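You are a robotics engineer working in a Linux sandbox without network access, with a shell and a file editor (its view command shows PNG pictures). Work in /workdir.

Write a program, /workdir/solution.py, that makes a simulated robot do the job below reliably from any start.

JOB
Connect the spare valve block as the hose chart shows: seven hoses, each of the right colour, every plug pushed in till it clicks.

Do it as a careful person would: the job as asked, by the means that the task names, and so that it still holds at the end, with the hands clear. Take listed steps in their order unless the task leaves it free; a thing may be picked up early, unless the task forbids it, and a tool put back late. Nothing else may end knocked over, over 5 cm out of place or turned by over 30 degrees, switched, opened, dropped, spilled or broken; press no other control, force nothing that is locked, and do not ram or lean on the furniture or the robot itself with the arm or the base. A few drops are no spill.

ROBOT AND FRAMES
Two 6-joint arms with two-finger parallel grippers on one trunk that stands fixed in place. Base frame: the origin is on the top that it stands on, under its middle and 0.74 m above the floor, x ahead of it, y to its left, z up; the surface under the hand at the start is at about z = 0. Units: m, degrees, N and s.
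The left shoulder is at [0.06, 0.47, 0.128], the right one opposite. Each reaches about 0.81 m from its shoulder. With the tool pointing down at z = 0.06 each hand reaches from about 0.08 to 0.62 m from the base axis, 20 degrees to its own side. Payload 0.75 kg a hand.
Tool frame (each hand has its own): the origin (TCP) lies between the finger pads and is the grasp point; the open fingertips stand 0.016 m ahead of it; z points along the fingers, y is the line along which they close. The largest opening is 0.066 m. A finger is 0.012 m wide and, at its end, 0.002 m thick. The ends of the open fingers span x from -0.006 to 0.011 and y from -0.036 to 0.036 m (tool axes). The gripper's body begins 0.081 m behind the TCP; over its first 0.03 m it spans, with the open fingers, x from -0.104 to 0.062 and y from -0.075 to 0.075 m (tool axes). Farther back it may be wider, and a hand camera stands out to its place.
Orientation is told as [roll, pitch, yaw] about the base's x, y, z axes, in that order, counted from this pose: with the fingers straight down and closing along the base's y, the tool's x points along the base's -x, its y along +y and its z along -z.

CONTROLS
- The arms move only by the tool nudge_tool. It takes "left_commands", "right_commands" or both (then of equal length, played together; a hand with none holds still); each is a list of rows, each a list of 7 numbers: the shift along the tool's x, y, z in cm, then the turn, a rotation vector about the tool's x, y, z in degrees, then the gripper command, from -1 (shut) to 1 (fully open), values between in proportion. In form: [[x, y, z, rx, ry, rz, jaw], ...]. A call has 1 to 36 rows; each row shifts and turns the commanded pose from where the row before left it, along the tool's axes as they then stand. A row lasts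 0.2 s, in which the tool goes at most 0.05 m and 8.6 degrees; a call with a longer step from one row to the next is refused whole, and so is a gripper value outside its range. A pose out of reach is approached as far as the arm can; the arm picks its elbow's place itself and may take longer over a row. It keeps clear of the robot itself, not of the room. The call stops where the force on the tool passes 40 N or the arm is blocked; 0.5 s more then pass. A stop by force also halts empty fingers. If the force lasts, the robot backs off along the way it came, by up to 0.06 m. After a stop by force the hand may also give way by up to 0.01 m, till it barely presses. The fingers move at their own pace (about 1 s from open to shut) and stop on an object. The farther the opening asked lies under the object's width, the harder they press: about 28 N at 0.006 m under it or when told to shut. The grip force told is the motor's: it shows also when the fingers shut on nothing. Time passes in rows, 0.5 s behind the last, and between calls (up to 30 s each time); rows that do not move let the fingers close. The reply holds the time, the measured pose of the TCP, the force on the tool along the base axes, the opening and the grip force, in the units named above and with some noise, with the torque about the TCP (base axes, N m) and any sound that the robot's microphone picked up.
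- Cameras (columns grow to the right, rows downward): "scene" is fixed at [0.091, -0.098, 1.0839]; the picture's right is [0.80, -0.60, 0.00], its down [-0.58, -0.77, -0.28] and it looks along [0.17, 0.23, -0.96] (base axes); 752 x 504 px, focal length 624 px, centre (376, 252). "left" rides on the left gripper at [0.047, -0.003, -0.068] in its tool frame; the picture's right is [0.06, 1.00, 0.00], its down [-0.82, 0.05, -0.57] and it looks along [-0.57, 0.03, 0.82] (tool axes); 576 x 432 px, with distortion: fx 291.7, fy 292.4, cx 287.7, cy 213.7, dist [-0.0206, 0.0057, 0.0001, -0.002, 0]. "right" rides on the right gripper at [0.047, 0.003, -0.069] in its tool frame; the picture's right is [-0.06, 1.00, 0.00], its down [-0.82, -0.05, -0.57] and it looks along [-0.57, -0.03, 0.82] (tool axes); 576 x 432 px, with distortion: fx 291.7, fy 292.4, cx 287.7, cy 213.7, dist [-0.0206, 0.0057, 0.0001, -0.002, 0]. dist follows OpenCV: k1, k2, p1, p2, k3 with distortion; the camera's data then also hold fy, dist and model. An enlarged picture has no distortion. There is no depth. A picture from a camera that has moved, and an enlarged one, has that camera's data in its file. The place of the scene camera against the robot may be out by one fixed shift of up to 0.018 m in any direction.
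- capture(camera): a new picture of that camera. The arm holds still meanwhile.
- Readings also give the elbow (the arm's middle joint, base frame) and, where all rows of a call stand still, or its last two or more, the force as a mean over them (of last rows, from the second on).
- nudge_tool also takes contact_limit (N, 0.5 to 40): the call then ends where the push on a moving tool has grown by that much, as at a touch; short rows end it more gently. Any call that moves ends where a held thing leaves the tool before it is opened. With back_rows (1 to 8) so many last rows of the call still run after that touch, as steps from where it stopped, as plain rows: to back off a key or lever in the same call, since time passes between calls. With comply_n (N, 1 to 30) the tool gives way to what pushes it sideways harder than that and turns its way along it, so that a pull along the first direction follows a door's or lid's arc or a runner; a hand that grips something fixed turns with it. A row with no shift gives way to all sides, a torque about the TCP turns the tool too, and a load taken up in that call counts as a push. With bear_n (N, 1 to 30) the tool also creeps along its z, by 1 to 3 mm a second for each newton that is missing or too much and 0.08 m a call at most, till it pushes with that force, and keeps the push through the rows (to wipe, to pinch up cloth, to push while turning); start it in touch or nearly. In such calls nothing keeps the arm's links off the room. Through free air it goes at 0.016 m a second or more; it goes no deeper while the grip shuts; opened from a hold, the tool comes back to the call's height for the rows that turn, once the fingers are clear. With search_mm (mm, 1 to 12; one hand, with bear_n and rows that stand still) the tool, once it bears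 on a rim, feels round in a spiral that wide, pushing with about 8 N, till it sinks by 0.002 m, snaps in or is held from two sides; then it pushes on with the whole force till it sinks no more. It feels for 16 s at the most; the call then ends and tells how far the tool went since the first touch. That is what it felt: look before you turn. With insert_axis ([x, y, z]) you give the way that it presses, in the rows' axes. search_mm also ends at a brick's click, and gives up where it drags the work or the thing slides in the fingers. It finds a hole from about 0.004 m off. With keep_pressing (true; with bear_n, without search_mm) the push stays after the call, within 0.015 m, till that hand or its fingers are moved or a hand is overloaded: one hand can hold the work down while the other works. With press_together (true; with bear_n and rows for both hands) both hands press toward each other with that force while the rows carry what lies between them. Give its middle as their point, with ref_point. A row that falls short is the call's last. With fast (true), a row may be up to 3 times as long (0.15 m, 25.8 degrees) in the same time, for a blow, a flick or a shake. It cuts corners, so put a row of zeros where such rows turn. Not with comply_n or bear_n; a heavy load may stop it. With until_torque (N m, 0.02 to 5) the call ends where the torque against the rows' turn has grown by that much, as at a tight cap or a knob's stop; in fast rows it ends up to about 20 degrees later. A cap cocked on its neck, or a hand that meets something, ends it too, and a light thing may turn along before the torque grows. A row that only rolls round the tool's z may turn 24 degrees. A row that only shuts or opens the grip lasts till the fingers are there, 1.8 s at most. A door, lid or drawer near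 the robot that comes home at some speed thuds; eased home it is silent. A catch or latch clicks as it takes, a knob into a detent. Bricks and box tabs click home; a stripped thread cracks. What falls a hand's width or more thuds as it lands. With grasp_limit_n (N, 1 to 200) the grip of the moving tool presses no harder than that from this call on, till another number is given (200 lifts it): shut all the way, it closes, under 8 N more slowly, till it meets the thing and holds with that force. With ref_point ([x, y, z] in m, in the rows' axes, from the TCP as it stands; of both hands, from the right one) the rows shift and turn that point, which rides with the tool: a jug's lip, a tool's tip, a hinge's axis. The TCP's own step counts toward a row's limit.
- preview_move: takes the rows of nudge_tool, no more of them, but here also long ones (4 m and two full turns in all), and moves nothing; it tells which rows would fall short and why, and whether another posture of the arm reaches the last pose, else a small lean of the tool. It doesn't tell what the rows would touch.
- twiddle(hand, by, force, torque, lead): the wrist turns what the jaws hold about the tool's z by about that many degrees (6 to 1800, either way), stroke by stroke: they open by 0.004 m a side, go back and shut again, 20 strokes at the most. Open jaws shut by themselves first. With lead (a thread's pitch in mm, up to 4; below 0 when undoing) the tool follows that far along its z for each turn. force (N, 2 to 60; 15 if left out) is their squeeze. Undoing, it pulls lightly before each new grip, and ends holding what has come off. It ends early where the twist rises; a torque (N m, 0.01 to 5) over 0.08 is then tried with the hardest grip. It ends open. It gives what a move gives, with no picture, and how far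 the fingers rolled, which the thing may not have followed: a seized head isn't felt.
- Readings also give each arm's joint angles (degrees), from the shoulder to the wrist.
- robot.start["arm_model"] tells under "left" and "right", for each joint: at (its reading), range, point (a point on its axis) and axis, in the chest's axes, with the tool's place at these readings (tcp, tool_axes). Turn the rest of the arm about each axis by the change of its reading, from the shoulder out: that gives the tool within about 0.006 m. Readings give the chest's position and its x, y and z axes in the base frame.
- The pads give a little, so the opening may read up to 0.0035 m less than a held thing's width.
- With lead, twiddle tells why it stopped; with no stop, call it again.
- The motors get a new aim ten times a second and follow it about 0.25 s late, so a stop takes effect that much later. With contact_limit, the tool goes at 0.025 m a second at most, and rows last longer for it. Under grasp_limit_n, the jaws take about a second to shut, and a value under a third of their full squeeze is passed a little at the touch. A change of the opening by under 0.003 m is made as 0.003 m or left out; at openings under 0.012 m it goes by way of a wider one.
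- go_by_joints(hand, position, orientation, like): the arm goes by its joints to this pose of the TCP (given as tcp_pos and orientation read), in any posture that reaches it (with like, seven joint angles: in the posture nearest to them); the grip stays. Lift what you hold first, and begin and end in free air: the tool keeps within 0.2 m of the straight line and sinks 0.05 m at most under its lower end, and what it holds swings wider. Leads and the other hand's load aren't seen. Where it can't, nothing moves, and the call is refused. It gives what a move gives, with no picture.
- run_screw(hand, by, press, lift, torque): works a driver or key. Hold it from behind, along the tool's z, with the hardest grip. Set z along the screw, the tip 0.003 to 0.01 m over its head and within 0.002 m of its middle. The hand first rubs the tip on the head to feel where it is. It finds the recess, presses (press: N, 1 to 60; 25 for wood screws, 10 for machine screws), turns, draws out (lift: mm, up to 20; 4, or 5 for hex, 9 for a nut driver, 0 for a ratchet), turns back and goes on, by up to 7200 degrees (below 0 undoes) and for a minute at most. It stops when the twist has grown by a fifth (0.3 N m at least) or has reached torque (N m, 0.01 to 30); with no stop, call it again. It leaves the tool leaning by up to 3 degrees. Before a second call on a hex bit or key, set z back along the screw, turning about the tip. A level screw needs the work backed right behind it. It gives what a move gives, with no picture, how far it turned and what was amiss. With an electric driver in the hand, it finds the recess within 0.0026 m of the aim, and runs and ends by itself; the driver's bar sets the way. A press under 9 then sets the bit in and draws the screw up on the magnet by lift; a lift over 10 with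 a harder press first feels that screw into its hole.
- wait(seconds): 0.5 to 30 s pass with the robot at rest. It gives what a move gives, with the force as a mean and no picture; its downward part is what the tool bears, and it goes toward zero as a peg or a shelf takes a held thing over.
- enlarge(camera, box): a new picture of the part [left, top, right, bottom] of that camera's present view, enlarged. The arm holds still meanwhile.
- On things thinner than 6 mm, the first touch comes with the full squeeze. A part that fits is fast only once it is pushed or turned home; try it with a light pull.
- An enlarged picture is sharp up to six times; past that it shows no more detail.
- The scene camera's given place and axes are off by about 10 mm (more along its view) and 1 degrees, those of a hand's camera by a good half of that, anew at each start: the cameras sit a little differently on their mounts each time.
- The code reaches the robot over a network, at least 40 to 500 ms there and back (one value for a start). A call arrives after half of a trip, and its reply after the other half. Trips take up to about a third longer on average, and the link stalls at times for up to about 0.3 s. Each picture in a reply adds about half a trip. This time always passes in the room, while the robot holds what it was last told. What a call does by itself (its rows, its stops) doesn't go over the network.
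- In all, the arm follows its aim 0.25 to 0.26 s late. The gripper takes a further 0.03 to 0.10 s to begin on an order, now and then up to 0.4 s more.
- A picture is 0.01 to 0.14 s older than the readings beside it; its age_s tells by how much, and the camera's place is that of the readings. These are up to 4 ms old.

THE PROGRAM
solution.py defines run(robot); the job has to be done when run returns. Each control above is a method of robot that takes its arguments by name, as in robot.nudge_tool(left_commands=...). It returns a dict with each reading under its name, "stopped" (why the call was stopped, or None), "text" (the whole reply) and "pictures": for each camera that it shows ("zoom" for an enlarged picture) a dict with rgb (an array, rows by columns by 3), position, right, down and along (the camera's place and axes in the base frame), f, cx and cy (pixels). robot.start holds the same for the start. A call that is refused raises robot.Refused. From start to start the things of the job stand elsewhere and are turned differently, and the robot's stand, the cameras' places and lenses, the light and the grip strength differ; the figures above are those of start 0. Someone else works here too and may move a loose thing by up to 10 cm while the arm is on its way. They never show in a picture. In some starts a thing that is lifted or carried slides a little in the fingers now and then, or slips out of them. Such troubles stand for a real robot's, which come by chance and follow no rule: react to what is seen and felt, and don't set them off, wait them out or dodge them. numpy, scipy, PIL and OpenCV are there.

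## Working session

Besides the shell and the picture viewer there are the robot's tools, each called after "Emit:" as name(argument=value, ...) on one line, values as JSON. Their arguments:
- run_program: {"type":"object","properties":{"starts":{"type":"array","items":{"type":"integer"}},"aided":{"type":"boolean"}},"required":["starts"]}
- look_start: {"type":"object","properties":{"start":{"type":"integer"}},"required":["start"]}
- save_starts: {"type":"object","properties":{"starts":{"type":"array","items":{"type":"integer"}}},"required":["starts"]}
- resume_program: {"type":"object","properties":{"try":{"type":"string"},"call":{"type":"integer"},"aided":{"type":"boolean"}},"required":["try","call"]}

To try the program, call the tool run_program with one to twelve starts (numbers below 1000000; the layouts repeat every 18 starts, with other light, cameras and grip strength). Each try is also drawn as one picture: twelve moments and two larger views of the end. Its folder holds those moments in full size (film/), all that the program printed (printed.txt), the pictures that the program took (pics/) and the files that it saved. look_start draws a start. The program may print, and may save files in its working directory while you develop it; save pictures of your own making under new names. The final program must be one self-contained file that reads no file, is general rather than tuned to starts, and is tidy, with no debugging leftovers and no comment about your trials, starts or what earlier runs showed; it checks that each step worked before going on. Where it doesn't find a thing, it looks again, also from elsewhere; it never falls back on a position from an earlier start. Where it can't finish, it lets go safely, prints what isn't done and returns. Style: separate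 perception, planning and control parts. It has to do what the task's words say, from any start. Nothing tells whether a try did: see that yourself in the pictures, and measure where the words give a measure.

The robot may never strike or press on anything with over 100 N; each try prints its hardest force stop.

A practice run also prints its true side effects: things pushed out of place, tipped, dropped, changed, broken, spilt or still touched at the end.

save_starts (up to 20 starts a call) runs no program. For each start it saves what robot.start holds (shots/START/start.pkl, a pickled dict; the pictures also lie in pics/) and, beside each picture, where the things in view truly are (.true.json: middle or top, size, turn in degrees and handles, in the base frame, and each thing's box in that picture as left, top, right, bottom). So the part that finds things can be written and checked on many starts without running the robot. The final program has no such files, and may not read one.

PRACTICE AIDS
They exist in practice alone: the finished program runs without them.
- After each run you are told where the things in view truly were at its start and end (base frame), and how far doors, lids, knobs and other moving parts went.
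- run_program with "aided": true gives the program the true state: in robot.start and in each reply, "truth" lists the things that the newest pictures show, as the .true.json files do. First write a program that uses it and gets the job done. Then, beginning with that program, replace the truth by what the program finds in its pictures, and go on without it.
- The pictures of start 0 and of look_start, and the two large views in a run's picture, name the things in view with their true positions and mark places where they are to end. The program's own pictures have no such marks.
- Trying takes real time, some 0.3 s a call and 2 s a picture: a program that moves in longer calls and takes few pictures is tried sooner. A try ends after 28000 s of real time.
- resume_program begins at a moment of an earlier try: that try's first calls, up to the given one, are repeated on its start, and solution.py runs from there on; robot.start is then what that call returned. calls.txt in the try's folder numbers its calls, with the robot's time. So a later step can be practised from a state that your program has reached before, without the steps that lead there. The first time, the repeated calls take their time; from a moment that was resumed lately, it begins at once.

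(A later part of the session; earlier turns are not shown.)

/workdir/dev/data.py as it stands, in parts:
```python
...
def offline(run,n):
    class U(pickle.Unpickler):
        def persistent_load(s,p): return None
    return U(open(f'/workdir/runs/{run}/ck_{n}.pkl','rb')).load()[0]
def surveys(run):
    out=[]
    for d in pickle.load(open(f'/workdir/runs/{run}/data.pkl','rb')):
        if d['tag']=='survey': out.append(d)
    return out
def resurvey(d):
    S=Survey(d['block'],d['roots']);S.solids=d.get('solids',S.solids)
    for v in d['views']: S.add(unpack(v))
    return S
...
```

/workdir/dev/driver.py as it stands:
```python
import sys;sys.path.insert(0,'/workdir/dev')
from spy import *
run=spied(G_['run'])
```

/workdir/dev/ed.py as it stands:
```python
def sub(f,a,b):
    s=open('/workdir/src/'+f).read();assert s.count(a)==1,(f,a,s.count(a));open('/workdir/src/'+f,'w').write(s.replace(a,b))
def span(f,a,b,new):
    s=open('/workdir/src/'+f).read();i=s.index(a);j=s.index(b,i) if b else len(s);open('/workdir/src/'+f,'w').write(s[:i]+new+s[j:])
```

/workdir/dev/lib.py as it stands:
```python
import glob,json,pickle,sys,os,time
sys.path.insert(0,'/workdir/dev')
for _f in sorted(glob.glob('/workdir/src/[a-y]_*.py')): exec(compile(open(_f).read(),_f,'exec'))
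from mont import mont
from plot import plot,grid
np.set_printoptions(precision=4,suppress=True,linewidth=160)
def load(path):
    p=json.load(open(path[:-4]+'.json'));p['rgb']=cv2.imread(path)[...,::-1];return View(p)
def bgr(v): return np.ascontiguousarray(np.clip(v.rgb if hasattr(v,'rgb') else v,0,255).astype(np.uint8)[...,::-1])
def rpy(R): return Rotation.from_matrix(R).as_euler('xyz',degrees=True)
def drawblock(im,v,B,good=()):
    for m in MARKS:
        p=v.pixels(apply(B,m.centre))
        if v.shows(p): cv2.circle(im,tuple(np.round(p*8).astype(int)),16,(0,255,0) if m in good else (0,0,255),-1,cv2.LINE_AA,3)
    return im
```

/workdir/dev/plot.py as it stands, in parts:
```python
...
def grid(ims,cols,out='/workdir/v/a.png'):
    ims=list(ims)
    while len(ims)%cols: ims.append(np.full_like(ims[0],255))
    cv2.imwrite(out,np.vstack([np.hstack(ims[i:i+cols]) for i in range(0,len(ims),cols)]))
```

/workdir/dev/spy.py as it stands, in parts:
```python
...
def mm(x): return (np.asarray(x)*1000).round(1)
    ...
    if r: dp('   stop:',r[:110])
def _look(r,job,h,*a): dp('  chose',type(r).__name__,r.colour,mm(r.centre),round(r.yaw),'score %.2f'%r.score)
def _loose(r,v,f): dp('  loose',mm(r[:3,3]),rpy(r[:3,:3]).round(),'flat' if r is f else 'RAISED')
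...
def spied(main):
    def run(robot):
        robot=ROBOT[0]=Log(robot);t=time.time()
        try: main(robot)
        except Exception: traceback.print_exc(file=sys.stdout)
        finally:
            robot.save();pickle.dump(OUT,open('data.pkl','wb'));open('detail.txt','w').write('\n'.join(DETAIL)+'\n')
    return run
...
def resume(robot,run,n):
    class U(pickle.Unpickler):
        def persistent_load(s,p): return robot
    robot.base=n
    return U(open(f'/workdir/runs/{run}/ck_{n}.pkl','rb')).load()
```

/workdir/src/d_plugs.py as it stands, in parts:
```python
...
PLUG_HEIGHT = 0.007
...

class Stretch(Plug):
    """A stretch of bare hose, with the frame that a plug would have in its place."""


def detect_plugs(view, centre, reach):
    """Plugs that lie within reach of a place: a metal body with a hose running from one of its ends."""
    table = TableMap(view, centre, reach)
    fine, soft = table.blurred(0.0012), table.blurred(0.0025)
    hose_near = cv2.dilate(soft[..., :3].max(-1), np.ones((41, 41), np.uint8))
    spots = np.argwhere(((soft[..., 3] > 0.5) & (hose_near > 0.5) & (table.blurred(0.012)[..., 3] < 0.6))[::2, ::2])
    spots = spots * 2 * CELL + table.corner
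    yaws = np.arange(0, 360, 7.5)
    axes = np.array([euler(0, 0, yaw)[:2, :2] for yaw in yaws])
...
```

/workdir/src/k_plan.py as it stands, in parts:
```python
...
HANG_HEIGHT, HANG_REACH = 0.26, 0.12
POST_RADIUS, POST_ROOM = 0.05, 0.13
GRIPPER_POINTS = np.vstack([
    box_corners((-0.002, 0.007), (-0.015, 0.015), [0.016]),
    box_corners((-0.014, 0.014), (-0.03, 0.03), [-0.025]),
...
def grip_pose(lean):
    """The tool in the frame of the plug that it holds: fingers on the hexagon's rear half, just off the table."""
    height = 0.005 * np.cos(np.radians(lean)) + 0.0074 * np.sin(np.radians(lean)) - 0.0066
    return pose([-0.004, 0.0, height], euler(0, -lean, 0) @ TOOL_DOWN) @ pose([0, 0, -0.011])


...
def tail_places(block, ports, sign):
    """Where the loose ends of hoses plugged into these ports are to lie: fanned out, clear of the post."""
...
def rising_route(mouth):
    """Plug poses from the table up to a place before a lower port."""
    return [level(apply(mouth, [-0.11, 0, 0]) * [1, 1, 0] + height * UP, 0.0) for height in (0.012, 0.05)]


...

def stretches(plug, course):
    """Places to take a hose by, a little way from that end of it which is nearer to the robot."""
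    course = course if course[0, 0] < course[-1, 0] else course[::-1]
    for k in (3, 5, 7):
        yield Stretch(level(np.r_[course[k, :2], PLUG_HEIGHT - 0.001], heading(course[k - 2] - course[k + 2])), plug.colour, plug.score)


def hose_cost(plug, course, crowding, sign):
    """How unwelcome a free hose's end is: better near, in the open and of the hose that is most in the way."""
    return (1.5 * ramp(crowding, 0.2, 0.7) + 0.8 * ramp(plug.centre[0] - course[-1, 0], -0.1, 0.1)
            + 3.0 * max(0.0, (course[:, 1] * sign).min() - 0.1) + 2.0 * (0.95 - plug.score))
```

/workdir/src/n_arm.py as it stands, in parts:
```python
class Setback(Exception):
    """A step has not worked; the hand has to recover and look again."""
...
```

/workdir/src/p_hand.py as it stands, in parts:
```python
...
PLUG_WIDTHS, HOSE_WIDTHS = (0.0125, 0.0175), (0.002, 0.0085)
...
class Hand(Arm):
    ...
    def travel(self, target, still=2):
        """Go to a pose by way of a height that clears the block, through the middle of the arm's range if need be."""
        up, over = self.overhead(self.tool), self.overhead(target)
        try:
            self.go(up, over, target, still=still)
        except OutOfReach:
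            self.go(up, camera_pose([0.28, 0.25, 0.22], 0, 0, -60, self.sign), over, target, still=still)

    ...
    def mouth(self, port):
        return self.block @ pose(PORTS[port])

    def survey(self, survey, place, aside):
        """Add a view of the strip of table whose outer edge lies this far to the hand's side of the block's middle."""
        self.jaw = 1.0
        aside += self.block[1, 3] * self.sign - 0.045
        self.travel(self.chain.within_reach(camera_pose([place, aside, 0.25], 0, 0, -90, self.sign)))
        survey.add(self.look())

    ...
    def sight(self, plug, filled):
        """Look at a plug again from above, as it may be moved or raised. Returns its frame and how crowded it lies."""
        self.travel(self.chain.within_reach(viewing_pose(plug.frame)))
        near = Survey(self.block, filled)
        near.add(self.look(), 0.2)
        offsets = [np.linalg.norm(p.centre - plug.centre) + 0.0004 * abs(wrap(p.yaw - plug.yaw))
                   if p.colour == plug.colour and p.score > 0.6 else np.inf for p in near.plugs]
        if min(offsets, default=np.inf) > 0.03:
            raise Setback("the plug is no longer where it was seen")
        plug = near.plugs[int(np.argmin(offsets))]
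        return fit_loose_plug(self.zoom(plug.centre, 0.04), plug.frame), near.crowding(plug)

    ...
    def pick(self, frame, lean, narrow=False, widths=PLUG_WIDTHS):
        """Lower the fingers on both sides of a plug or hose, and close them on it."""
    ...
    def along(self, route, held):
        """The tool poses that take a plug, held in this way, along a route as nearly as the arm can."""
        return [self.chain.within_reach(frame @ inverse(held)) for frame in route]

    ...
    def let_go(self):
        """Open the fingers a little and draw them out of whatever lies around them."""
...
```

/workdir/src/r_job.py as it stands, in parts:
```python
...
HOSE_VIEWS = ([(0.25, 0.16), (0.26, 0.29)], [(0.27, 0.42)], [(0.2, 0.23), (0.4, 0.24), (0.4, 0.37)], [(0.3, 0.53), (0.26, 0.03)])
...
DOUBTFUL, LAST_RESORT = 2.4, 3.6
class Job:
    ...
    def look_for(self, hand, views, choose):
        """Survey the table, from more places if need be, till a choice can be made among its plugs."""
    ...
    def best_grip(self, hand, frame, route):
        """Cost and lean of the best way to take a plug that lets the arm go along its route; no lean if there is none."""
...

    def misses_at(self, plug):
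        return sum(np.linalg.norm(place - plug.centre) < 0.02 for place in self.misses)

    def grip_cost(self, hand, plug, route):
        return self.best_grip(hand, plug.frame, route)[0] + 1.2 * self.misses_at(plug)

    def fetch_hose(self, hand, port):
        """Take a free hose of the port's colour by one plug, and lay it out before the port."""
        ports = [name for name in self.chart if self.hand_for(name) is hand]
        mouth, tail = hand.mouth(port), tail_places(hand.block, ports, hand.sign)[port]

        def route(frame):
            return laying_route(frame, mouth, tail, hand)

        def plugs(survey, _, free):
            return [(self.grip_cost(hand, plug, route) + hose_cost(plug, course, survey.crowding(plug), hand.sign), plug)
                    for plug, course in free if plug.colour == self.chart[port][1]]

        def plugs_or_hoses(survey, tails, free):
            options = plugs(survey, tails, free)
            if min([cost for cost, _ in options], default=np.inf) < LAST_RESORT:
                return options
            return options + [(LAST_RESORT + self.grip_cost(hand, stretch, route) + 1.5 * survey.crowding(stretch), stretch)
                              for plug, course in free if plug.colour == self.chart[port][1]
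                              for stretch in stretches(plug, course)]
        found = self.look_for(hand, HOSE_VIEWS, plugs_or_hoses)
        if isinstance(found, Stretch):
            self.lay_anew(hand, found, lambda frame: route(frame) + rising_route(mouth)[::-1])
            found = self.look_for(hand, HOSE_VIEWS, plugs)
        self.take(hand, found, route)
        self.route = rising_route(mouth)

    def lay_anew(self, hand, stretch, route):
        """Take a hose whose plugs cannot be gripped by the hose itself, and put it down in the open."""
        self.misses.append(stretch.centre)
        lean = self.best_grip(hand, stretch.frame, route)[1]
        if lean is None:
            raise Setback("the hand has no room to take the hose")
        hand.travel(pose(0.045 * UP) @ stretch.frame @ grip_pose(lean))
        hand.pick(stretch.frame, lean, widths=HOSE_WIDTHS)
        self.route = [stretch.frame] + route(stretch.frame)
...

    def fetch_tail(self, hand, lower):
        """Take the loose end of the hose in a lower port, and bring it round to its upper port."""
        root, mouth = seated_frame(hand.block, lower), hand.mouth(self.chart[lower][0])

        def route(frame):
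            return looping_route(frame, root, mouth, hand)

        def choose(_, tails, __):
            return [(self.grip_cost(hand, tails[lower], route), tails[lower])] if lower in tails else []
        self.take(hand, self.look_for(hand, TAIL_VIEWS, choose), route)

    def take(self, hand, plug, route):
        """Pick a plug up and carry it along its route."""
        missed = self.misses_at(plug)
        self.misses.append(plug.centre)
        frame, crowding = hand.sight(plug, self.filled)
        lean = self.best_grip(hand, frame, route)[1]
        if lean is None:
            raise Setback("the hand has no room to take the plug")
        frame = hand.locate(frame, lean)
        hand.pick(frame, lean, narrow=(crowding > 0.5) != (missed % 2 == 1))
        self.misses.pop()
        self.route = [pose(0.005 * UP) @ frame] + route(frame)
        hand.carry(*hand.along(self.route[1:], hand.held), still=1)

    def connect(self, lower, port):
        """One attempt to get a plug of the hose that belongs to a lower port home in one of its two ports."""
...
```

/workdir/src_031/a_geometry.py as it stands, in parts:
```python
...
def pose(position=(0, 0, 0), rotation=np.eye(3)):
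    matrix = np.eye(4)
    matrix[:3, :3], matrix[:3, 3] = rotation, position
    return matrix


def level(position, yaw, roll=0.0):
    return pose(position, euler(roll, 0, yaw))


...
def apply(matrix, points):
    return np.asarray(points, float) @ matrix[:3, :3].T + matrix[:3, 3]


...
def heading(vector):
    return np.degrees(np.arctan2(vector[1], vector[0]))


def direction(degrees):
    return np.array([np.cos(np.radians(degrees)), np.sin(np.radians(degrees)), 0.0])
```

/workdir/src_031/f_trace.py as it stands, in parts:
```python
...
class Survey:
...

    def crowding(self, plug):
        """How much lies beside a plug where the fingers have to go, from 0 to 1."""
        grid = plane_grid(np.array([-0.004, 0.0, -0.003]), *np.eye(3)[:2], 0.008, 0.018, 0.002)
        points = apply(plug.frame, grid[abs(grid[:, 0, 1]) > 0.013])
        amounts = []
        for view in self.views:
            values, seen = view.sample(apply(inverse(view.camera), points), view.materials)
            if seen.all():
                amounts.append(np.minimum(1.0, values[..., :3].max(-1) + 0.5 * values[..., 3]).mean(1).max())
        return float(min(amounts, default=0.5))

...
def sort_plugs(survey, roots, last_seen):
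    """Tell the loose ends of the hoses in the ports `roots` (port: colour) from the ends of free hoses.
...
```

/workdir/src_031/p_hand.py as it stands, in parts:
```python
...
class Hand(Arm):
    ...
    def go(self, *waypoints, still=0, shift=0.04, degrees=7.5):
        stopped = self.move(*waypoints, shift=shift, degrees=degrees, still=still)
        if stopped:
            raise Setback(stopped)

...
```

```bash
cd /workdir && grep -h "clicked True\|^==" runs/032*/detail.txt | awk '/clicked True/{gsub(/\[ */,"[");s=s" "$2} /^==/{if(split(s,a," ")>1)print $2,s;s=""}' | tr '\n' ';'; grep -h -B3 -A12 "press 5.0" runs/032_start24/detail.txt | grep "tip\|press 5\|==" | head -12
cat > solution.py <<'E'
import sys;sys.path.insert(0,'/workdir/dev')
from spy import *
def main(robot):
    job,=resume(robot,'032_start25',469)
    job.route=[]
    for _ in range(4):
        if '6' not in job.home: job.connect('6','6')
run=spied(main)
E
```

```text
   press 5.0 [-23.1  -0.4  -0.5] [-3.  9. -1.] 6.8  STOP
   tip [13.4 -0.1 -0.2] collar [-27.9  -0.2   0.8] clicked False
== 4 home call 115 t 160.7
   press 5.0 [-23.5   1.1  -0.1] [-6. 12. -1.] 6.1  STOP
   tip [12.8  0.5 -0.4] collar [-28.6   0.1  -0.9] clicked False
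== C home call 868 t 1321.7
   press 5.0 [-22.4  -1.5   0.9] [-34.   1.  -3.] 6.5  
   tip [13.6  0.1 -0.4] collar [-27.7  -0.1   0.7] clicked False
== B home call 949 t 1436.5
```

Emit:
resume_program(try="032_start25", call=469)

```text
start 25: the program ran to its end; ended at 738 s after 71 calls; force stops 8, the hardest at 40 N; side effects: none; picture: runs/033_start25/film.png
truly, at the start (base frame, m): blue air hose middle [0.36, 0.415, 0.004]; hose plug middle [0.219, 0.4, 0.007], turned -84.0 degrees; hose plug middle [0.5, 0.43, 0.007], turned -84.0 degrees; blue air hose middle [0.52, 0.395, 0.004]; hose plug middle [0.383, 0.361, 0.007], turned -76.0 degrees; hose plug middle [0.657, 0.43, 0.007], turned -76.0 degrees; blue air hose middle [0.397, 0.325, 0.004]; hose plug middle [0.257, 0.343, 0.007], turned -97.0 degrees; hose plug middle [0.537, 0.306, 0.007], turned -98.0 degrees; blue air hose middle [0.352, 0.236, 0.004]; hose plug middle [0.213, 0.21, 0.007], turned -79.0 degrees; hose plug middle [0.49, 0.263, 0.007], turned -79.0 degrees; black air hose middle [0.339, -0.083, 0.004]; hose plug middle [0.479, -0.098, 0.007], turned -96.0 degrees; black air hose middle [0.406, -0.122, 0.004]; hose plug middle [0.266, -0.112, 0.007], turned -94.0 degrees
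truly, at the end (base frame, m): blue air hose middle [0.26, 0.2, 0.017]; hose plug middle [0.399, 0.187, 0.034], turned 90.0 degrees; hose plug middle [0.122, 0.226, 0.007], turned 77.0 degrees; blue air hose middle [0.26, 0.164, 0.016]; hose plug middle [0.399, 0.153, 0.034], turned 90.0 degrees; hose plug middle [0.122, 0.188, 0.007], turned 79.0 degrees; blue air hose middle [0.259, 0.127, 0.017]; hose plug middle [0.399, 0.119, 0.034], turned 90.0 degrees; hose plug middle [0.12, 0.14, 0.007], turned 84.0 degrees; blue air hose middle [0.259, 0.091, 0.018]; hose plug middle [0.398, 0.086, 0.034], turned 88.0 degrees; hose plug middle [0.118, 0.094, 0.008], turned 89.0 degrees; black air hose middle [0.262, -0.005, 0.017]; hose plug middle [0.399, 0.017, 0.034], turned 90.0 degrees; black air hose middle [0.262, 0.031, 0.017]; hose plug middle [0.399, 0.051, 0.034], turned 90.0 degrees
```

```bash
cd /workdir && grep -v "press\|ring" runs/033_start25/detail.txt | cut -c1-170; cat runs/033_start25/printed.txt
```

```text
  tails {'1': (131, 226, 165), '2': (135, 186, 165), '3': (129, 140, 172), '4': (129, 98, 172), '5': (137, -14, -158), '7': (143, -104, -150)} missing [] free 2
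  chose Plug black [203.4 -70.5   7. ] 172 score 0.61
   #1 call 476 fit q 0.23 [-6.7  0.2 -0.4] [0.2 3.5 1.1]
   #2 call 476 fit q 0.22 [-5.1 -0.3 -7. ] [56.2  5.4  0.5]
   #3 call 476 fit q 0.17 [ -4.4  -0.3 -11.5] [-2.4 11.4  0.9]
   #4 call 476 fit q 0.15 [ 0.8  0.6 -3.9] [-2.7  6.2  0.7]
   #5 call 476 fit q 0.14 [ 1.9  1.1 -1.2] [-2.6  2.1 -0.7]
  loose [203.6 -71.4   7. ] [  0.   0. 172.] flat
  crowding 0.12
   #6 call 478 fit q 0.29 [-6.6 -0.2  0.2] [1.  1.5 0.6]
   creep err [ 0.8  0.6 -0.5] [ 0.2 -0.1  0.2] F [ -6.8 -13.7   3.4]
   #7 call 491 fit q 0.28 [-0.5  1.4  0.1] [-0.6  1.3  0.9]
   tip [-18.9   3.3  -0. ] collar [-60.3   2.6   1. ] clicked False
   creep err [0.2 0.9 1.2] [ 0.3 -0.  -0. ] F [ -9.1 -15.5   0.4]
   #8 call 507 fit q 0.30 [-0.2  0.2  0.4] [-0.2  0.1 -0.3]
   tip [ 8.  -0.1 -0.9] collar [-33.3   0.1  -0.8] clicked False
   #9 call 510 fit q 0.36 [-0.1 -0.1 -1.2] [0.1 0.  0. ]
   tip [ 6.9  0.2 -0.3] collar [-34.5   0.2  -0.2] clicked False
   creep err [0.4 0.7 3. ] [ 0.2 -0.   0.1] F [ -7.5 -13.4   0.6]
   creep err [-3.1  3.9  0.8] [0.2 0.1 0.2] F [-17.7 -27.2   0. ]
   stop: stopped in row 2 (right hand): the force on the tool passed its limit at 40 N (the readings are from after the
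   #10 call 524 fit q 0.38 [ 3.4  0.4 -0.2] [-1.6 -0.7 -1.3]
   tip [10.1 -0.1 -0. ] collar [-31.2   0.8  -0.5] clicked False
   creep err [-1.5  0.3  1.6] [0.2 0.2 0.2] F [-10.5 -20.5  -0.3]
   creep err [-4.8  0.9 -0.1] [-0.4  0.4  0. ] F [-13.1 -19.9   3. ]
   stop: stopped in row 3 (right hand): the force on the tool passed its limit at 40 N (the readings are from after the
   #11 call 538 fit q 0.41 [ 0.7 -0.2 -0.6] [-2.4  1.4 -0.4]
   tip [13.6 -0.1 -0.4] collar [-27.8   0.1   0.7] clicked True
== 6 home call 540 t 737.9
```

View /workdir/runs/033_start25/film.png

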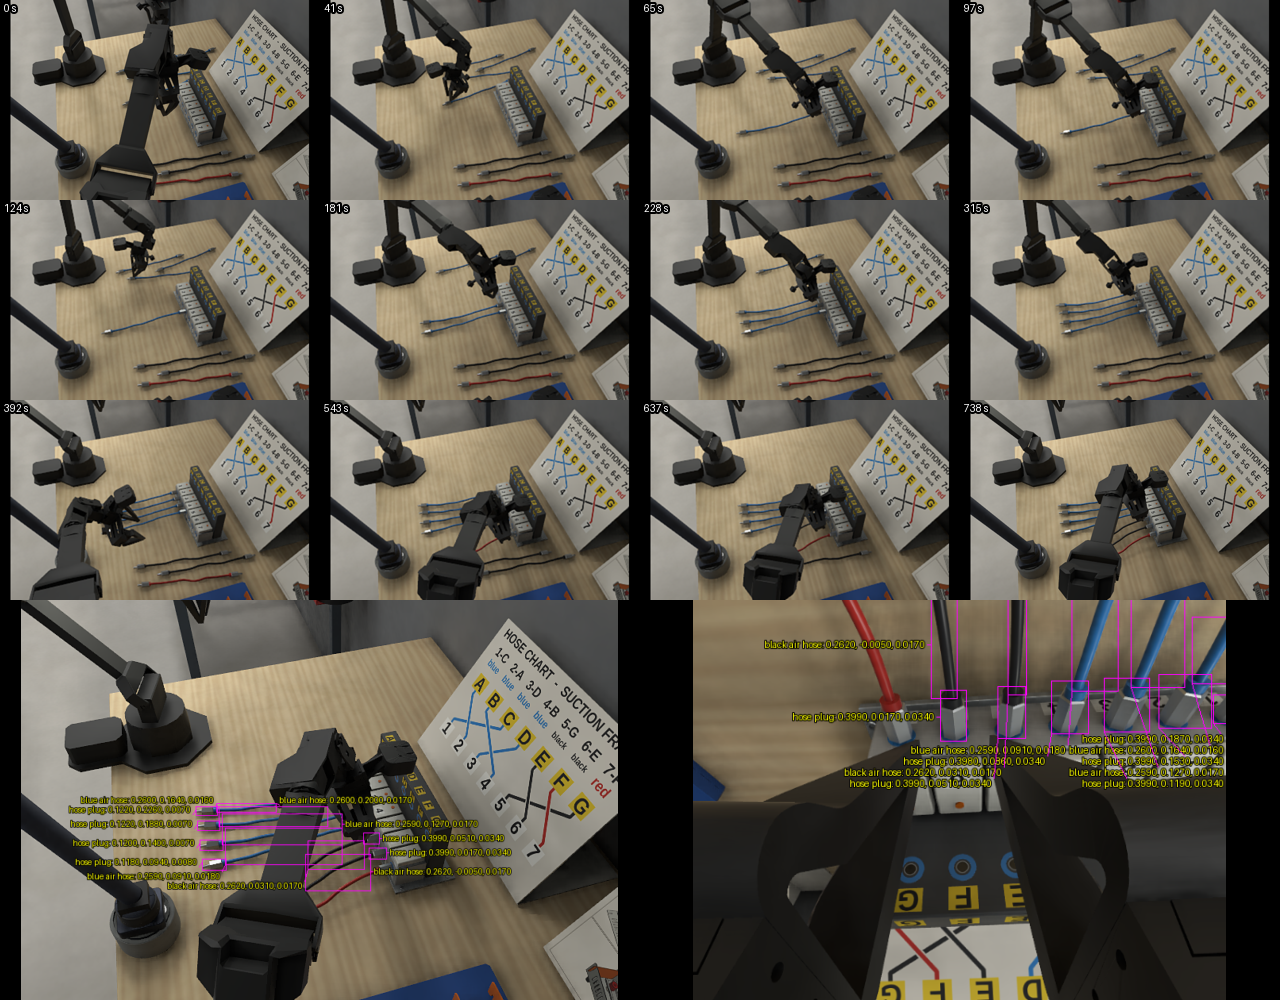

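```bash
cd /workdir && cat > solution.py <<'E'
import sys;sys.path.insert(0,'/workdir/dev')
from spy import *
def main(robot):
    import os
    t=robot.start['time_s']
    run,n,m={647:('032_start25',469,[[0.203,-0.07,0.007]]*3),527:('032_start24',358,[])}[int(t+0.01)]
    job,=resume(robot,run,n)
    job.route=[];job.misses+=[np.array(x) for x in m]
    for _ in range(4):
        if '6' not in job.home: job.connect('6','6')
run=spied(main)
E
```

```text
(no output)
```

Emit:
resume_program(try="032_start25", call=469)

```text
start 25: the program ran to its end; ended at 784 s after 87 calls; force stops 0; side effects: none; picture: runs/034_start25/film.png
truly, at the start (base frame, m): blue air hose middle [0.36, 0.415, 0.004]; hose plug middle [0.219, 0.4, 0.007], turned -84.0 degrees; hose plug middle [0.5, 0.43, 0.007], turned -84.0 degrees; blue air hose middle [0.52, 0.395, 0.004]; hose plug middle [0.383, 0.361, 0.007], turned -76.0 degrees; hose plug middle [0.657, 0.43, 0.007], turned -76.0 degrees; blue air hose middle [0.397, 0.325, 0.004]; hose plug middle [0.257, 0.343, 0.007], turned -97.0 degrees; hose plug middle [0.537, 0.306, 0.007], turned -98.0 degrees; blue air hose middle [0.352, 0.236, 0.004]; hose plug middle [0.213, 0.21, 0.007], turned -79.0 degrees; hose plug middle [0.49, 0.263, 0.007], turned -79.0 degrees; black air hose middle [0.339, -0.083, 0.004]; hose plug middle [0.479, -0.098, 0.007], turned -96.0 degrees; black air hose middle [0.406, -0.122, 0.004]; hose plug middle [0.266, -0.112, 0.007], turned -94.0 degrees
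truly, at the end (base frame, m): blue air hose middle [0.26, 0.2, 0.017]; hose plug middle [0.399, 0.187, 0.034], turned 90.0 degrees; hose plug middle [0.122, 0.226, 0.007], turned 77.0 degrees; blue air hose middle [0.26, 0.164, 0.016]; hose plug middle [0.399, 0.153, 0.034], turned 90.0 degrees; hose plug middle [0.122, 0.188, 0.007], turned 79.0 degrees; blue air hose middle [0.259, 0.127, 0.017]; hose plug middle [0.399, 0.119, 0.034], turned 90.0 degrees; hose plug middle [0.12, 0.14, 0.007], turned 84.0 degrees; blue air hose middle [0.259, 0.091, 0.018]; hose plug middle [0.398, 0.086, 0.034], turned 88.0 degrees; hose plug middle [0.118, 0.094, 0.008], turned 89.0 degrees; black air hose middle [0.263, -0.011, 0.02]; hose plug middle [0.399, 0.017, 0.034], turned -89.0 degrees; black air hose middle [0.261, 0.032, 0.017]; hose plug middle [0.399, 0.051, 0.034], turned 90.0 degrees
```

Emit:
resume_program(try="032_start24", call=358)

```text
start 24: the program ran to its end; ended at 619 s after 57 calls; force stops 5, the hardest at 40 N; side effects: none; picture: runs/035_start24/film.png
truly, at the start (base frame, m): blue air hose middle [0.322, 0.28, 0.004]; hose plug middle [0.186, 0.242, 0.007], turned -74.0 degrees; hose plug middle [0.458, 0.318, 0.007], turned -74.0 degrees; blue air hose middle [0.296, 0.183, 0.004]; hose plug middle [0.154, 0.181, 0.007], turned -89.0 degrees; hose plug middle [0.436, 0.187, 0.007], turned -88.0 degrees; blue air hose middle [0.354, 0.169, 0.004]; hose plug middle [0.214, 0.157, 0.007], turned -82.0 degrees; hose plug middle [0.495, 0.172, 0.007], turned -90.0 degrees; blue air hose middle [0.311, 0.105, 0.004]; hose plug middle [0.17, 0.093, 0.007], turned -85.0 degrees; hose plug middle [0.451, 0.116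, 0.007], turned -85.0 degrees; black air hose middle [0.379, -0.212, 0.007]; hose plug middle [0.243, -0.248, 0.007], turned -75.0 degrees; black air hose middle [0.432, -0.3, 0.004]; hose plug middle [0.301, -0.349, 0.007], turned -65.0 degrees
truly, at the end (base frame, m): blue air hose middle [0.215, 0.067, 0.015]; hose plug middle [0.349, 0.037, 0.034], turned 90.0 degrees; hose plug middle [0.092, 0.132, 0.007], turned 56.0 degrees; blue air hose middle [0.214, 0.034, 0.017]; hose plug middle [0.349, 0.003, 0.034], turned 89.0 degrees; hose plug middle [0.088, 0.093, 0.007], turned 60.0 degrees; blue air hose middle [0.214, -0.002, 0.016]; hose plug middle [0.349, -0.031, 0.034], turned 89.0 degrees; hose plug middle [0.087, 0.055, 0.007], turned 61.0 degrees; blue air hose middle [0.213, -0.042, 0.017]; hose plug middle [0.349, -0.065, 0.034], turned 90.0 degrees; hose plug middle [0.083, 0.01, 0.007], turned 63.0 degrees; black air hose middle [0.209, -0.106, 0.017]; hose plug middle [0.349, -0.099, 0.034], turned 91.0 degrees; hose plug middle [0.069, -0.119, 0.007], turned 97.0 degrees; black air hose middle [0.21, -0.143, 0.017]
```

```bash
cd /workdir && for r in $(ls -d runs/03[45]*); do echo $r; grep -v "press\|ring\|fit q" $r/detail.txt | cut -c1-170; cat $r/printed.txt; done
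```

```text
runs/034_start25
  tails {'1': (131, 226, 165), '2': (135, 186, 165), '3': (129, 140, 172), '4': (129, 96, 172), '5': (137, -14, -158), '7': (143, -104, -150)} missing [] free 1
  tails {'1': (131, 226, 165), '2': (135, 186, 165), '3': (129, 140, 172), '4': (129, 96, 172), '5': (140, -9, -165), '7': (143, -104, -150)} missing [] free 1
  tails {'1': (131, 226, 165), '2': (135, 186, 165), '3': (127, 141, 172), '4': (127, 97, 172), '5': (140, -9, -165), '7': (143, -105, -150)} missing [] free 1
  tails {'1': (131, 226, 165), '2': (134, 186, 165), '3': (128, 140, 172), '4': (127, 97, 172), '5': (140, -9, -165), '7': (143, -105, -150)} missing [] free 1
  chose Stretch black [246.1 -75.1   6. ] 173 score 0.86
   creep err [2.1 1.  0.8] [ 0.4 -0.4  0. ] F [4.9 3.1 6.5]
  tails {'1': (131, 225, 165), '2': (133, 187, 165), '3': (129, 141, 172), '4': (129, 97, 172), '5': (137, -11, -158)} missing ['7'] free 3
  chose Plug black [ 89.1 -93.2   7. ] -150 score 0.72
  loose [ 94.9 -93.    7. ] [   0.    0. -150.] flat
  crowding 0.00
   creep err [ 0.4 -0.1 -1.5] [ 0.1 -0.1  0. ] F [ -4.1 -10.    2.3]
   tip [-17.6   3.3   1. ] collar [-58.9   2.4   3.1] clicked False
   creep err [-0.2  1.3 -0.3] [0.1 0.  0. ] F [-11.5 -22.   -1.2]
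   tip [ 7.9  0.1 -0.8] collar [-33.5   0.2  -0.1] clicked False
   tip [ 6.8  0.1 -0.1] collar [-34.6   0.1   0.1] clicked False
   creep err [-0.5  0.8  3.3] [ 0.3 -0.3  0.2] F [-10.5 -18.8  -0.9]
   creep err [-2.   1.6 -0.4] [-0.   0.1  0.2] F [ 0.   2.9 -3.5]
   tip [13.4 -0.1 -0.4] collar [-27.9   0.5   1.4] clicked True
== 6 home call 556 t 783.5
runs/035_start24
  tails {'1': (105, 131, 142), '5': (79, -117, 180)} missing ['2', '3', '4'] free 3
  tails {'1': (105, 131, 142), '5': (79, -117, 180)} missing ['2', '3', '4'] free 3
  chose Plug black [ 316.4 -344.3    7. ] -165 score 0.84
  loose [ 310.  -351.1    7. ] [   0.    0. -165.] flat
  crowding 0.96
   creep err [1.2 3.7 1.1] [-1.7 -1.2 -7.1] F [0.2 3.9 7. ]
   tip [-15.3   2.   -1.9] collar [-56.6   1.9  -1. ] clicked False
   creep err [0.5 0.4 0.3] [ 0.1  0.1 -0. ] F [-6.2 -9.6  2.4]
   tip [ 8.1 -0.2 -1.2] collar [-33.2  -0.2   0.5] clicked False
   tip [ 6.3  0.1 -0.3] collar [-35.   -0.1  -2. ] clicked False
   creep err [ 0.8 -1.8 -1.7] [-0.3  0.3 -0.2] F [-2.9 -4.1  3.2]
   creep err [-1.6 -0.2 -1.2] [-0.4  0.2 -0.2] F [-10.8 -11.2   3.7]
   stop: stopped in row 2 (right hand): the force on the tool passed its limit at 40 N (the readings are from after the
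   tip [13.2 -0.  -0.2] collar [-28.1   0.4   1. ] clicked True
== 6 home call 415 t 619.0
```

```bash
cd /workdir/dev && python - <<'E'
from ed import *
span('d_plugs.py','class Stretch(Plug):','def detect_plugs(','')
sub('f_trace.py','''    def crowding(self, plug):
        """How much lies beside a plug where the fingers have to go, from 0 to 1."""''','''    def crowding(self, frame):
        """How much lies where the fingers have to go to take a plug in this pose, from 0 to 1."""''')
sub('f_trace.py','points = apply(plug.frame, grid[','points = apply(frame, grid[')
sub('p_hand.py','near.crowding(plug)','near.crowding(plug.frame)')
span('k_plan.py','def stretches(','def hose_cost(','''class Drag:
    """A way to free the nearer plug of a hose: take the hose so many steps behind it and draw it into the open."""

    def __init__(self, survey, course, steps, sign):
        course = course if course[0, 0] < course[-1, 0] else course[::-1]
        self.centre = np.r_[course[steps, :2], PLUG_HEIGHT - 0.001]
        self.frame = level(self.centre, heading(course[steps - 2] - course[steps + 2]))
        plug = self.frame @ pose([np.linalg.norm(course[steps] - course[0]) - COLLAR_END, 0, 0])
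        lane = np.array([0.2, survey.block[1, 3] + 0.18 * sign, 0.0])
        self.shift = min((DRAG_LENGTH * direction(angle) for angle in range(0, 360, 30)),
                         key=lambda shift: survey.crowding(pose(shift) @ plug) + 4 * np.linalg.norm(plug[:3, 3] + shift - lane))

    def route(self, start):
        return [pose(shift) @ start for shift in (0.025 * UP, 0.025 * UP + self.shift, 0.003 * UP + self.shift)]


''')
sub('k_plan.py','POST_RADIUS, POST_ROOM = 0.05, 0.13\n','POST_RADIUS, POST_ROOM = 0.05, 0.13\nDRAG_LENGTH = 0.06\n')
span('r_job.py','        def plugs(survey, _, free):','    def fetch_tail(','''        def plugs(survey, _, free):
            return [(self.grip_cost(hand, plug, route) + hose_cost(plug, course, survey.crowding(plug.frame), hand.sign), plug)
                    for plug, course in free if plug.colour == colour]

        def plugs_or_drags(survey, tails, free):
            drags = [Drag(survey, course, steps, hand.sign) for plug, course in free if plug.colour == colour for steps in (3, 6)]
            return plugs(survey, tails, free) + [
                (LAST_RESORT + self.grip_cost(hand, drag, drag.route) + 1.5 * survey.crowding(drag.frame), drag) for drag in drags]
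        choice = self.look_for(hand, HOSE_VIEWS, plugs_or_drags)
        if isinstance(choice, Drag):
            self.drag(hand, choice)
            choice = self.look_for(hand, HOSE_VIEWS, plugs)
        self.take(hand, choice, route)
        self.route = rising_route(mouth)

    def drag(self, hand, drag):
        """Shift a hose whose plugs cannot be gripped where they lie."""
        self.misses.append(drag.centre)
        lean = self.lean_for(hand, drag.frame, drag.route)
        hand.travel(pose(0.045 * UP) @ drag.frame @ grip_pose(lean))
        hand.pick(drag.frame, lean, widths=HOSE_WIDTHS)
        self.route = [drag.frame] + drag.route(drag.frame)
        hand.go(*hand.along(self.route[1:], hand.held), still=1, shift=0.015)
        hand.let_go()

''')
sub('r_job.py','''        mouth, tail = hand.mouth(port), tail_places(hand.block, ports, hand.sign)[port]
''','''        mouth, tail = hand.mouth(port), tail_places(hand.block, ports, hand.sign)[port]
        colour = self.chart[port][1]
''')
sub('r_job.py','''        lean = self.best_grip(hand, frame, route)[1]
        if lean is None:
            raise Setback("the hand has no room to take the plug")
        frame = hand.locate''','''        lean = self.lean_for(hand, frame, route)
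        frame = hand.locate''')
sub('r_job.py','''    def misses_at(self''','''    def lean_for(self, hand, frame, route):
        lean = self.best_grip(hand, frame, route)[1]
        if lean is None:
            raise Setback("the hand has no room to take hold")
        return lean

    def misses_at(self''')
s=open('spy.py').read()
s=s.replace("type(r).__name__,r.colour,mm(r.centre),round(r.yaw),'score %.2f'%r.score)","*((r.colour,mm(r.centre),round(r.yaw),'score %.2f'%r.score) if isinstance(r,Plug) else ('DRAG',mm(r.centre),mm(r.shift))))")
open('spy.py','w').write(s)
E
python - <<'E'
import sys;sys.path.insert(0,'/workdir/dev')
from data import *
job=offline('032_start25',469);h=job.hands[1];job.route=[]
S=surveys('032_start25');s=resurvey(S[7]);t,f=sort_plugs(s,S[7]['roots'],S[7]['last'])
t0=time.time();D=[Drag(s,c,k,-1) for p,c in f for k in (3,6)];t1=time.time()
print([(d.centre,d.shift,job.grip_cost(h,d,d.route)) for d in D],t1-t0,time.time()-t1)
E
cd /workdir; sed -i 's/527:(.032_start24.,358,\[\])/527:("032_start24",358,[[0.316,-0.344,0.007]]*3)/' solution.py; cat solution.py
```

```text
[(array([ 0.2447, -0.076 ,  0.006 ]), array([-0.  , -0.06,  0.  ]), np.float64(0.0)), (array([ 0.269 , -0.0799,  0.006 ]), array([-0.  , -0.06,  0.  ]), np.float64(0.0))] 0.0034394264221191406 0.06857657432556152
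import sys;sys.path.insert(0,'/workdir/dev')
from spy import *
def main(robot):
    import os
    t=robot.start['time_s']
    run,n,m={647:('032_start25',469,[[0.203,-0.07,0.007]]*3),527:("032_start24",358,[[0.316,-0.344,0.007]]*3)}[int(t+0.01)]
    job,=resume(robot,run,n)
    job.route=[];job.misses+=[np.array(x) for x in m]
    for _ in range(4):
        if '6' not in job.home: job.connect('6','6')
run=spied(main)
```

Emit:
resume_program(try="032_start25", call=469)

```text
start 25: the program ran to its end; ended at 769 s after 83 calls; force stops 1, the hardest at 40 N; side effects: none; picture: runs/036_start25/film.png
truly, at the start (base frame, m): blue air hose middle [0.36, 0.415, 0.004]; hose plug middle [0.219, 0.4, 0.007], turned -84.0 degrees; hose plug middle [0.5, 0.43, 0.007], turned -84.0 degrees; blue air hose middle [0.52, 0.395, 0.004]; hose plug middle [0.383, 0.361, 0.007], turned -76.0 degrees; hose plug middle [0.657, 0.43, 0.007], turned -76.0 degrees; blue air hose middle [0.397, 0.325, 0.004]; hose plug middle [0.257, 0.343, 0.007], turned -97.0 degrees; hose plug middle [0.537, 0.306, 0.007], turned -98.0 degrees; blue air hose middle [0.352, 0.236, 0.004]; hose plug middle [0.213, 0.21, 0.007], turned -79.0 degrees; hose plug middle [0.49, 0.263, 0.007], turned -79.0 degrees; black air hose middle [0.339, -0.083, 0.004]; hose plug middle [0.479, -0.098, 0.007], turned -96.0 degrees; black air hose middle [0.406, -0.122, 0.004]; hose plug middle [0.266, -0.112, 0.007], turned -94.0 degrees
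truly, at the end (base frame, m): blue air hose middle [0.26, 0.2, 0.017]; hose plug middle [0.399, 0.187, 0.034], turned 90.0 degrees; hose plug middle [0.122, 0.226, 0.007], turned 77.0 degrees; blue air hose middle [0.26, 0.164, 0.016]; hose plug middle [0.399, 0.153, 0.034], turned 90.0 degrees; hose plug middle [0.122, 0.188, 0.007], turned 79.0 degrees; blue air hose middle [0.259, 0.127, 0.017]; hose plug middle [0.399, 0.119, 0.034], turned 90.0 degrees; hose plug middle [0.12, 0.14, 0.007], turned 84.0 degrees; blue air hose middle [0.259, 0.091, 0.018]; hose plug middle [0.398, 0.086, 0.034], turned 88.0 degrees; hose plug middle [0.118, 0.094, 0.008], turned 89.0 degrees; black air hose middle [0.262, -0.006, 0.018]; hose plug middle [0.398, 0.017, 0.034], turned 89.0 degrees; black air hose middle [0.262, 0.031, 0.017]; hose plug middle [0.399, 0.051, 0.034], turned 90.0 degrees
```

Emit:
resume_program(try="032_start24", call=358)

```text
start 24: the program ran to its end; ended at 675 s after 91 calls; force stops 0; side effects: none; picture: runs/037_start24/film.png
truly, at the start (base frame, m): blue air hose middle [0.322, 0.28, 0.004]; hose plug middle [0.186, 0.242, 0.007], turned -74.0 degrees; hose plug middle [0.458, 0.318, 0.007], turned -74.0 degrees; blue air hose middle [0.296, 0.183, 0.004]; hose plug middle [0.154, 0.181, 0.007], turned -89.0 degrees; hose plug middle [0.436, 0.187, 0.007], turned -88.0 degrees; blue air hose middle [0.354, 0.169, 0.004]; hose plug middle [0.214, 0.157, 0.007], turned -82.0 degrees; hose plug middle [0.495, 0.172, 0.007], turned -90.0 degrees; blue air hose middle [0.311, 0.105, 0.004]; hose plug middle [0.17, 0.093, 0.007], turned -85.0 degrees; hose plug middle [0.451, 0.116, 0.007], turned -85.0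 degrees; black air hose middle [0.379, -0.212, 0.007]; hose plug middle [0.243, -0.248, 0.007], turned -75.0 degrees; black air hose middle [0.432, -0.3, 0.004]; hose plug middle [0.301, -0.349, 0.007], turned -65.0 degrees
truly, at the end (base frame, m): blue air hose middle [0.215, 0.067, 0.015]; hose plug middle [0.349, 0.037, 0.034], turned 90.0 degrees; hose plug middle [0.092, 0.132, 0.007], turned 56.0 degrees; blue air hose middle [0.214, 0.034, 0.017]; hose plug middle [0.349, 0.003, 0.034], turned 89.0 degrees; hose plug middle [0.088, 0.093, 0.007], turned 60.0 degrees; blue air hose middle [0.214, -0.002, 0.016]; hose plug middle [0.349, -0.031, 0.034], turned 89.0 degrees; hose plug middle [0.087, 0.055, 0.007], turned 61.0 degrees; blue air hose middle [0.213, -0.042, 0.017]; hose plug middle [0.349, -0.065, 0.034], turned 90.0 degrees; hose plug middle [0.083, 0.01, 0.007], turned 63.0 degrees; black air hose middle [0.209, -0.106, 0.017]; hose plug middle [0.349, -0.099, 0.034], turned 91.0 degrees; hose plug middle [0.069, -0.119, 0.007], turned 97.0 degrees; black air hose middle [0.209, -0.147, 0.019]
```

```bash
cd /workdir && for r in $(ls -d runs/03[67]*); do echo $r; grep -v "press\|ring\|fit q\|tip" $r/detail.txt | cut -c1-170; cat $r/printed.txt; done
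```

```text
runs/036_start25
  tails {'1': (131, 226, 165), '2': (135, 186, 165), '3': (129, 140, 172), '4': (129, 96, 172), '5': (137, -14, -158), '7': (143, -104, -150)} missing [] free 1
  tails {'1': (131, 226, 165), '2': (135, 186, 165), '3': (129, 140, 172), '4': (129, 96, 172), '5': (140, -9, -165), '7': (143, -104, -150)} missing [] free 1
  tails {'1': (131, 226, 165), '2': (135, 186, 165), '3': (129, 141, 172), '4': (127, 97, 172), '5': (140, -9, -165), '7': (143, -105, -150)} missing [] free 1
  tails {'1': (132, 224, 165), '2': (132, 186, 165), '3': (132, 138, 172), '4': (127, 97, 172), '5': (140, -9, -165), '7': (143, -105, -150)} missing [] free 1
  chose DRAG [245.2 -75.7   6. ] [ -0. -60.   0.]
   creep err [1.3 2.1 1.4] [ 0.4 -0.2  0.2] F [3.9 2.8 5.3]
  tails {'1': (132, 225, 165), '2': (134, 187, 165), '3': (129, 143, 165), '4': (129, 97, 172), '5': (140, -13, -158), '7': (151, -115, -150)} missing [] free 2
  chose black [ 210.6 -131.     7. ] 172 score 0.89
  loose [ 208.1 -132.4    7. ] [  0.   0. 172.] flat
  crowding 0.03
   creep err [-0.   0.7 -0.7] [0.1 0.  0.1] F [-6.8 -9.9  2.3]
   creep err [1.5 0.7 0.9] [ 0.3 -0.2  0.1] F [ -6.5 -11.9   2.1]
   creep err [-0.6 -0.7  3.2] [ 0.   0.  -0.1] F [-11.3 -19.4   0. ]
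   creep err [-0.5  0.5 -0.3] [ 0.   0.3 -0.1] F [-13.1 -21.5   1.1]
   stop: stopped in row 2 (right hand): the force on the tool passed its limit at 40 N (the readings are from after the
== 6 home call 552 t 768.5
runs/037_start24
  tails {'1': (105, 131, 142), '5': (79, -117, 180)} missing ['2', '3', '4'] free 3
  tails {'1': (105, 131, 142), '5': (79, -117, 180)} missing ['2', '3', '4'] free 3
  tails {'1': (105, 131, 142), '2': (101, 94, 142), '3': (97, 58, 142), '4': (93, 10, 150), '5': (79, -117, 180)} missing [] free 4
  tails {'1': (105, 131, 142), '2': (101, 94, 142), '3': (97, 58, 142), '4': (94, 10, 150), '5': (79, -117, 180)} missing [] free 5
  chose DRAG [ 345.7 -334.     6. ] [-52.  30.   0.]
   creep err [0.3 1.7 1.6] [-1.2 -0.4 -6.7] F [-1.1 -1.  12.6]
  tails {'1': (105, 132, 142), '5': (79, -116, 180)} missing ['2', '3', '4'] free 4
  chose black [ 251.4 -307.4    7. ] -173 score 0.89
  loose [ 251.4 -311.2    7. ] [   0.    0. -172.] flat
  crowding 0.13
   creep err [ 0.7  2.  -0.2] [ 0.3  0.1 -0.2] F [ 7.1  4.  -0.6]
   creep err [-1.1 -1.6 -0.5] [-0.5  0.3 -0.1] F [ 0.8 -0.5 -4.4]
   creep err [ 1.1 -1.  -0. ] [-0.1  0.1 -0.2] F [ 5.8 10.8 -3.6]
   creep err [-1.6  0.1 -0.1] [-0.2  0.3 -0.2] F [-4.9 -4.8 -4.7]
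== 6 home call 449 t 674.9
```

```bash
cd /workdir && cp dev/driver.py solution.py && rm -rf src_032 && cp -r src src_032
```

```text
(no output)
```

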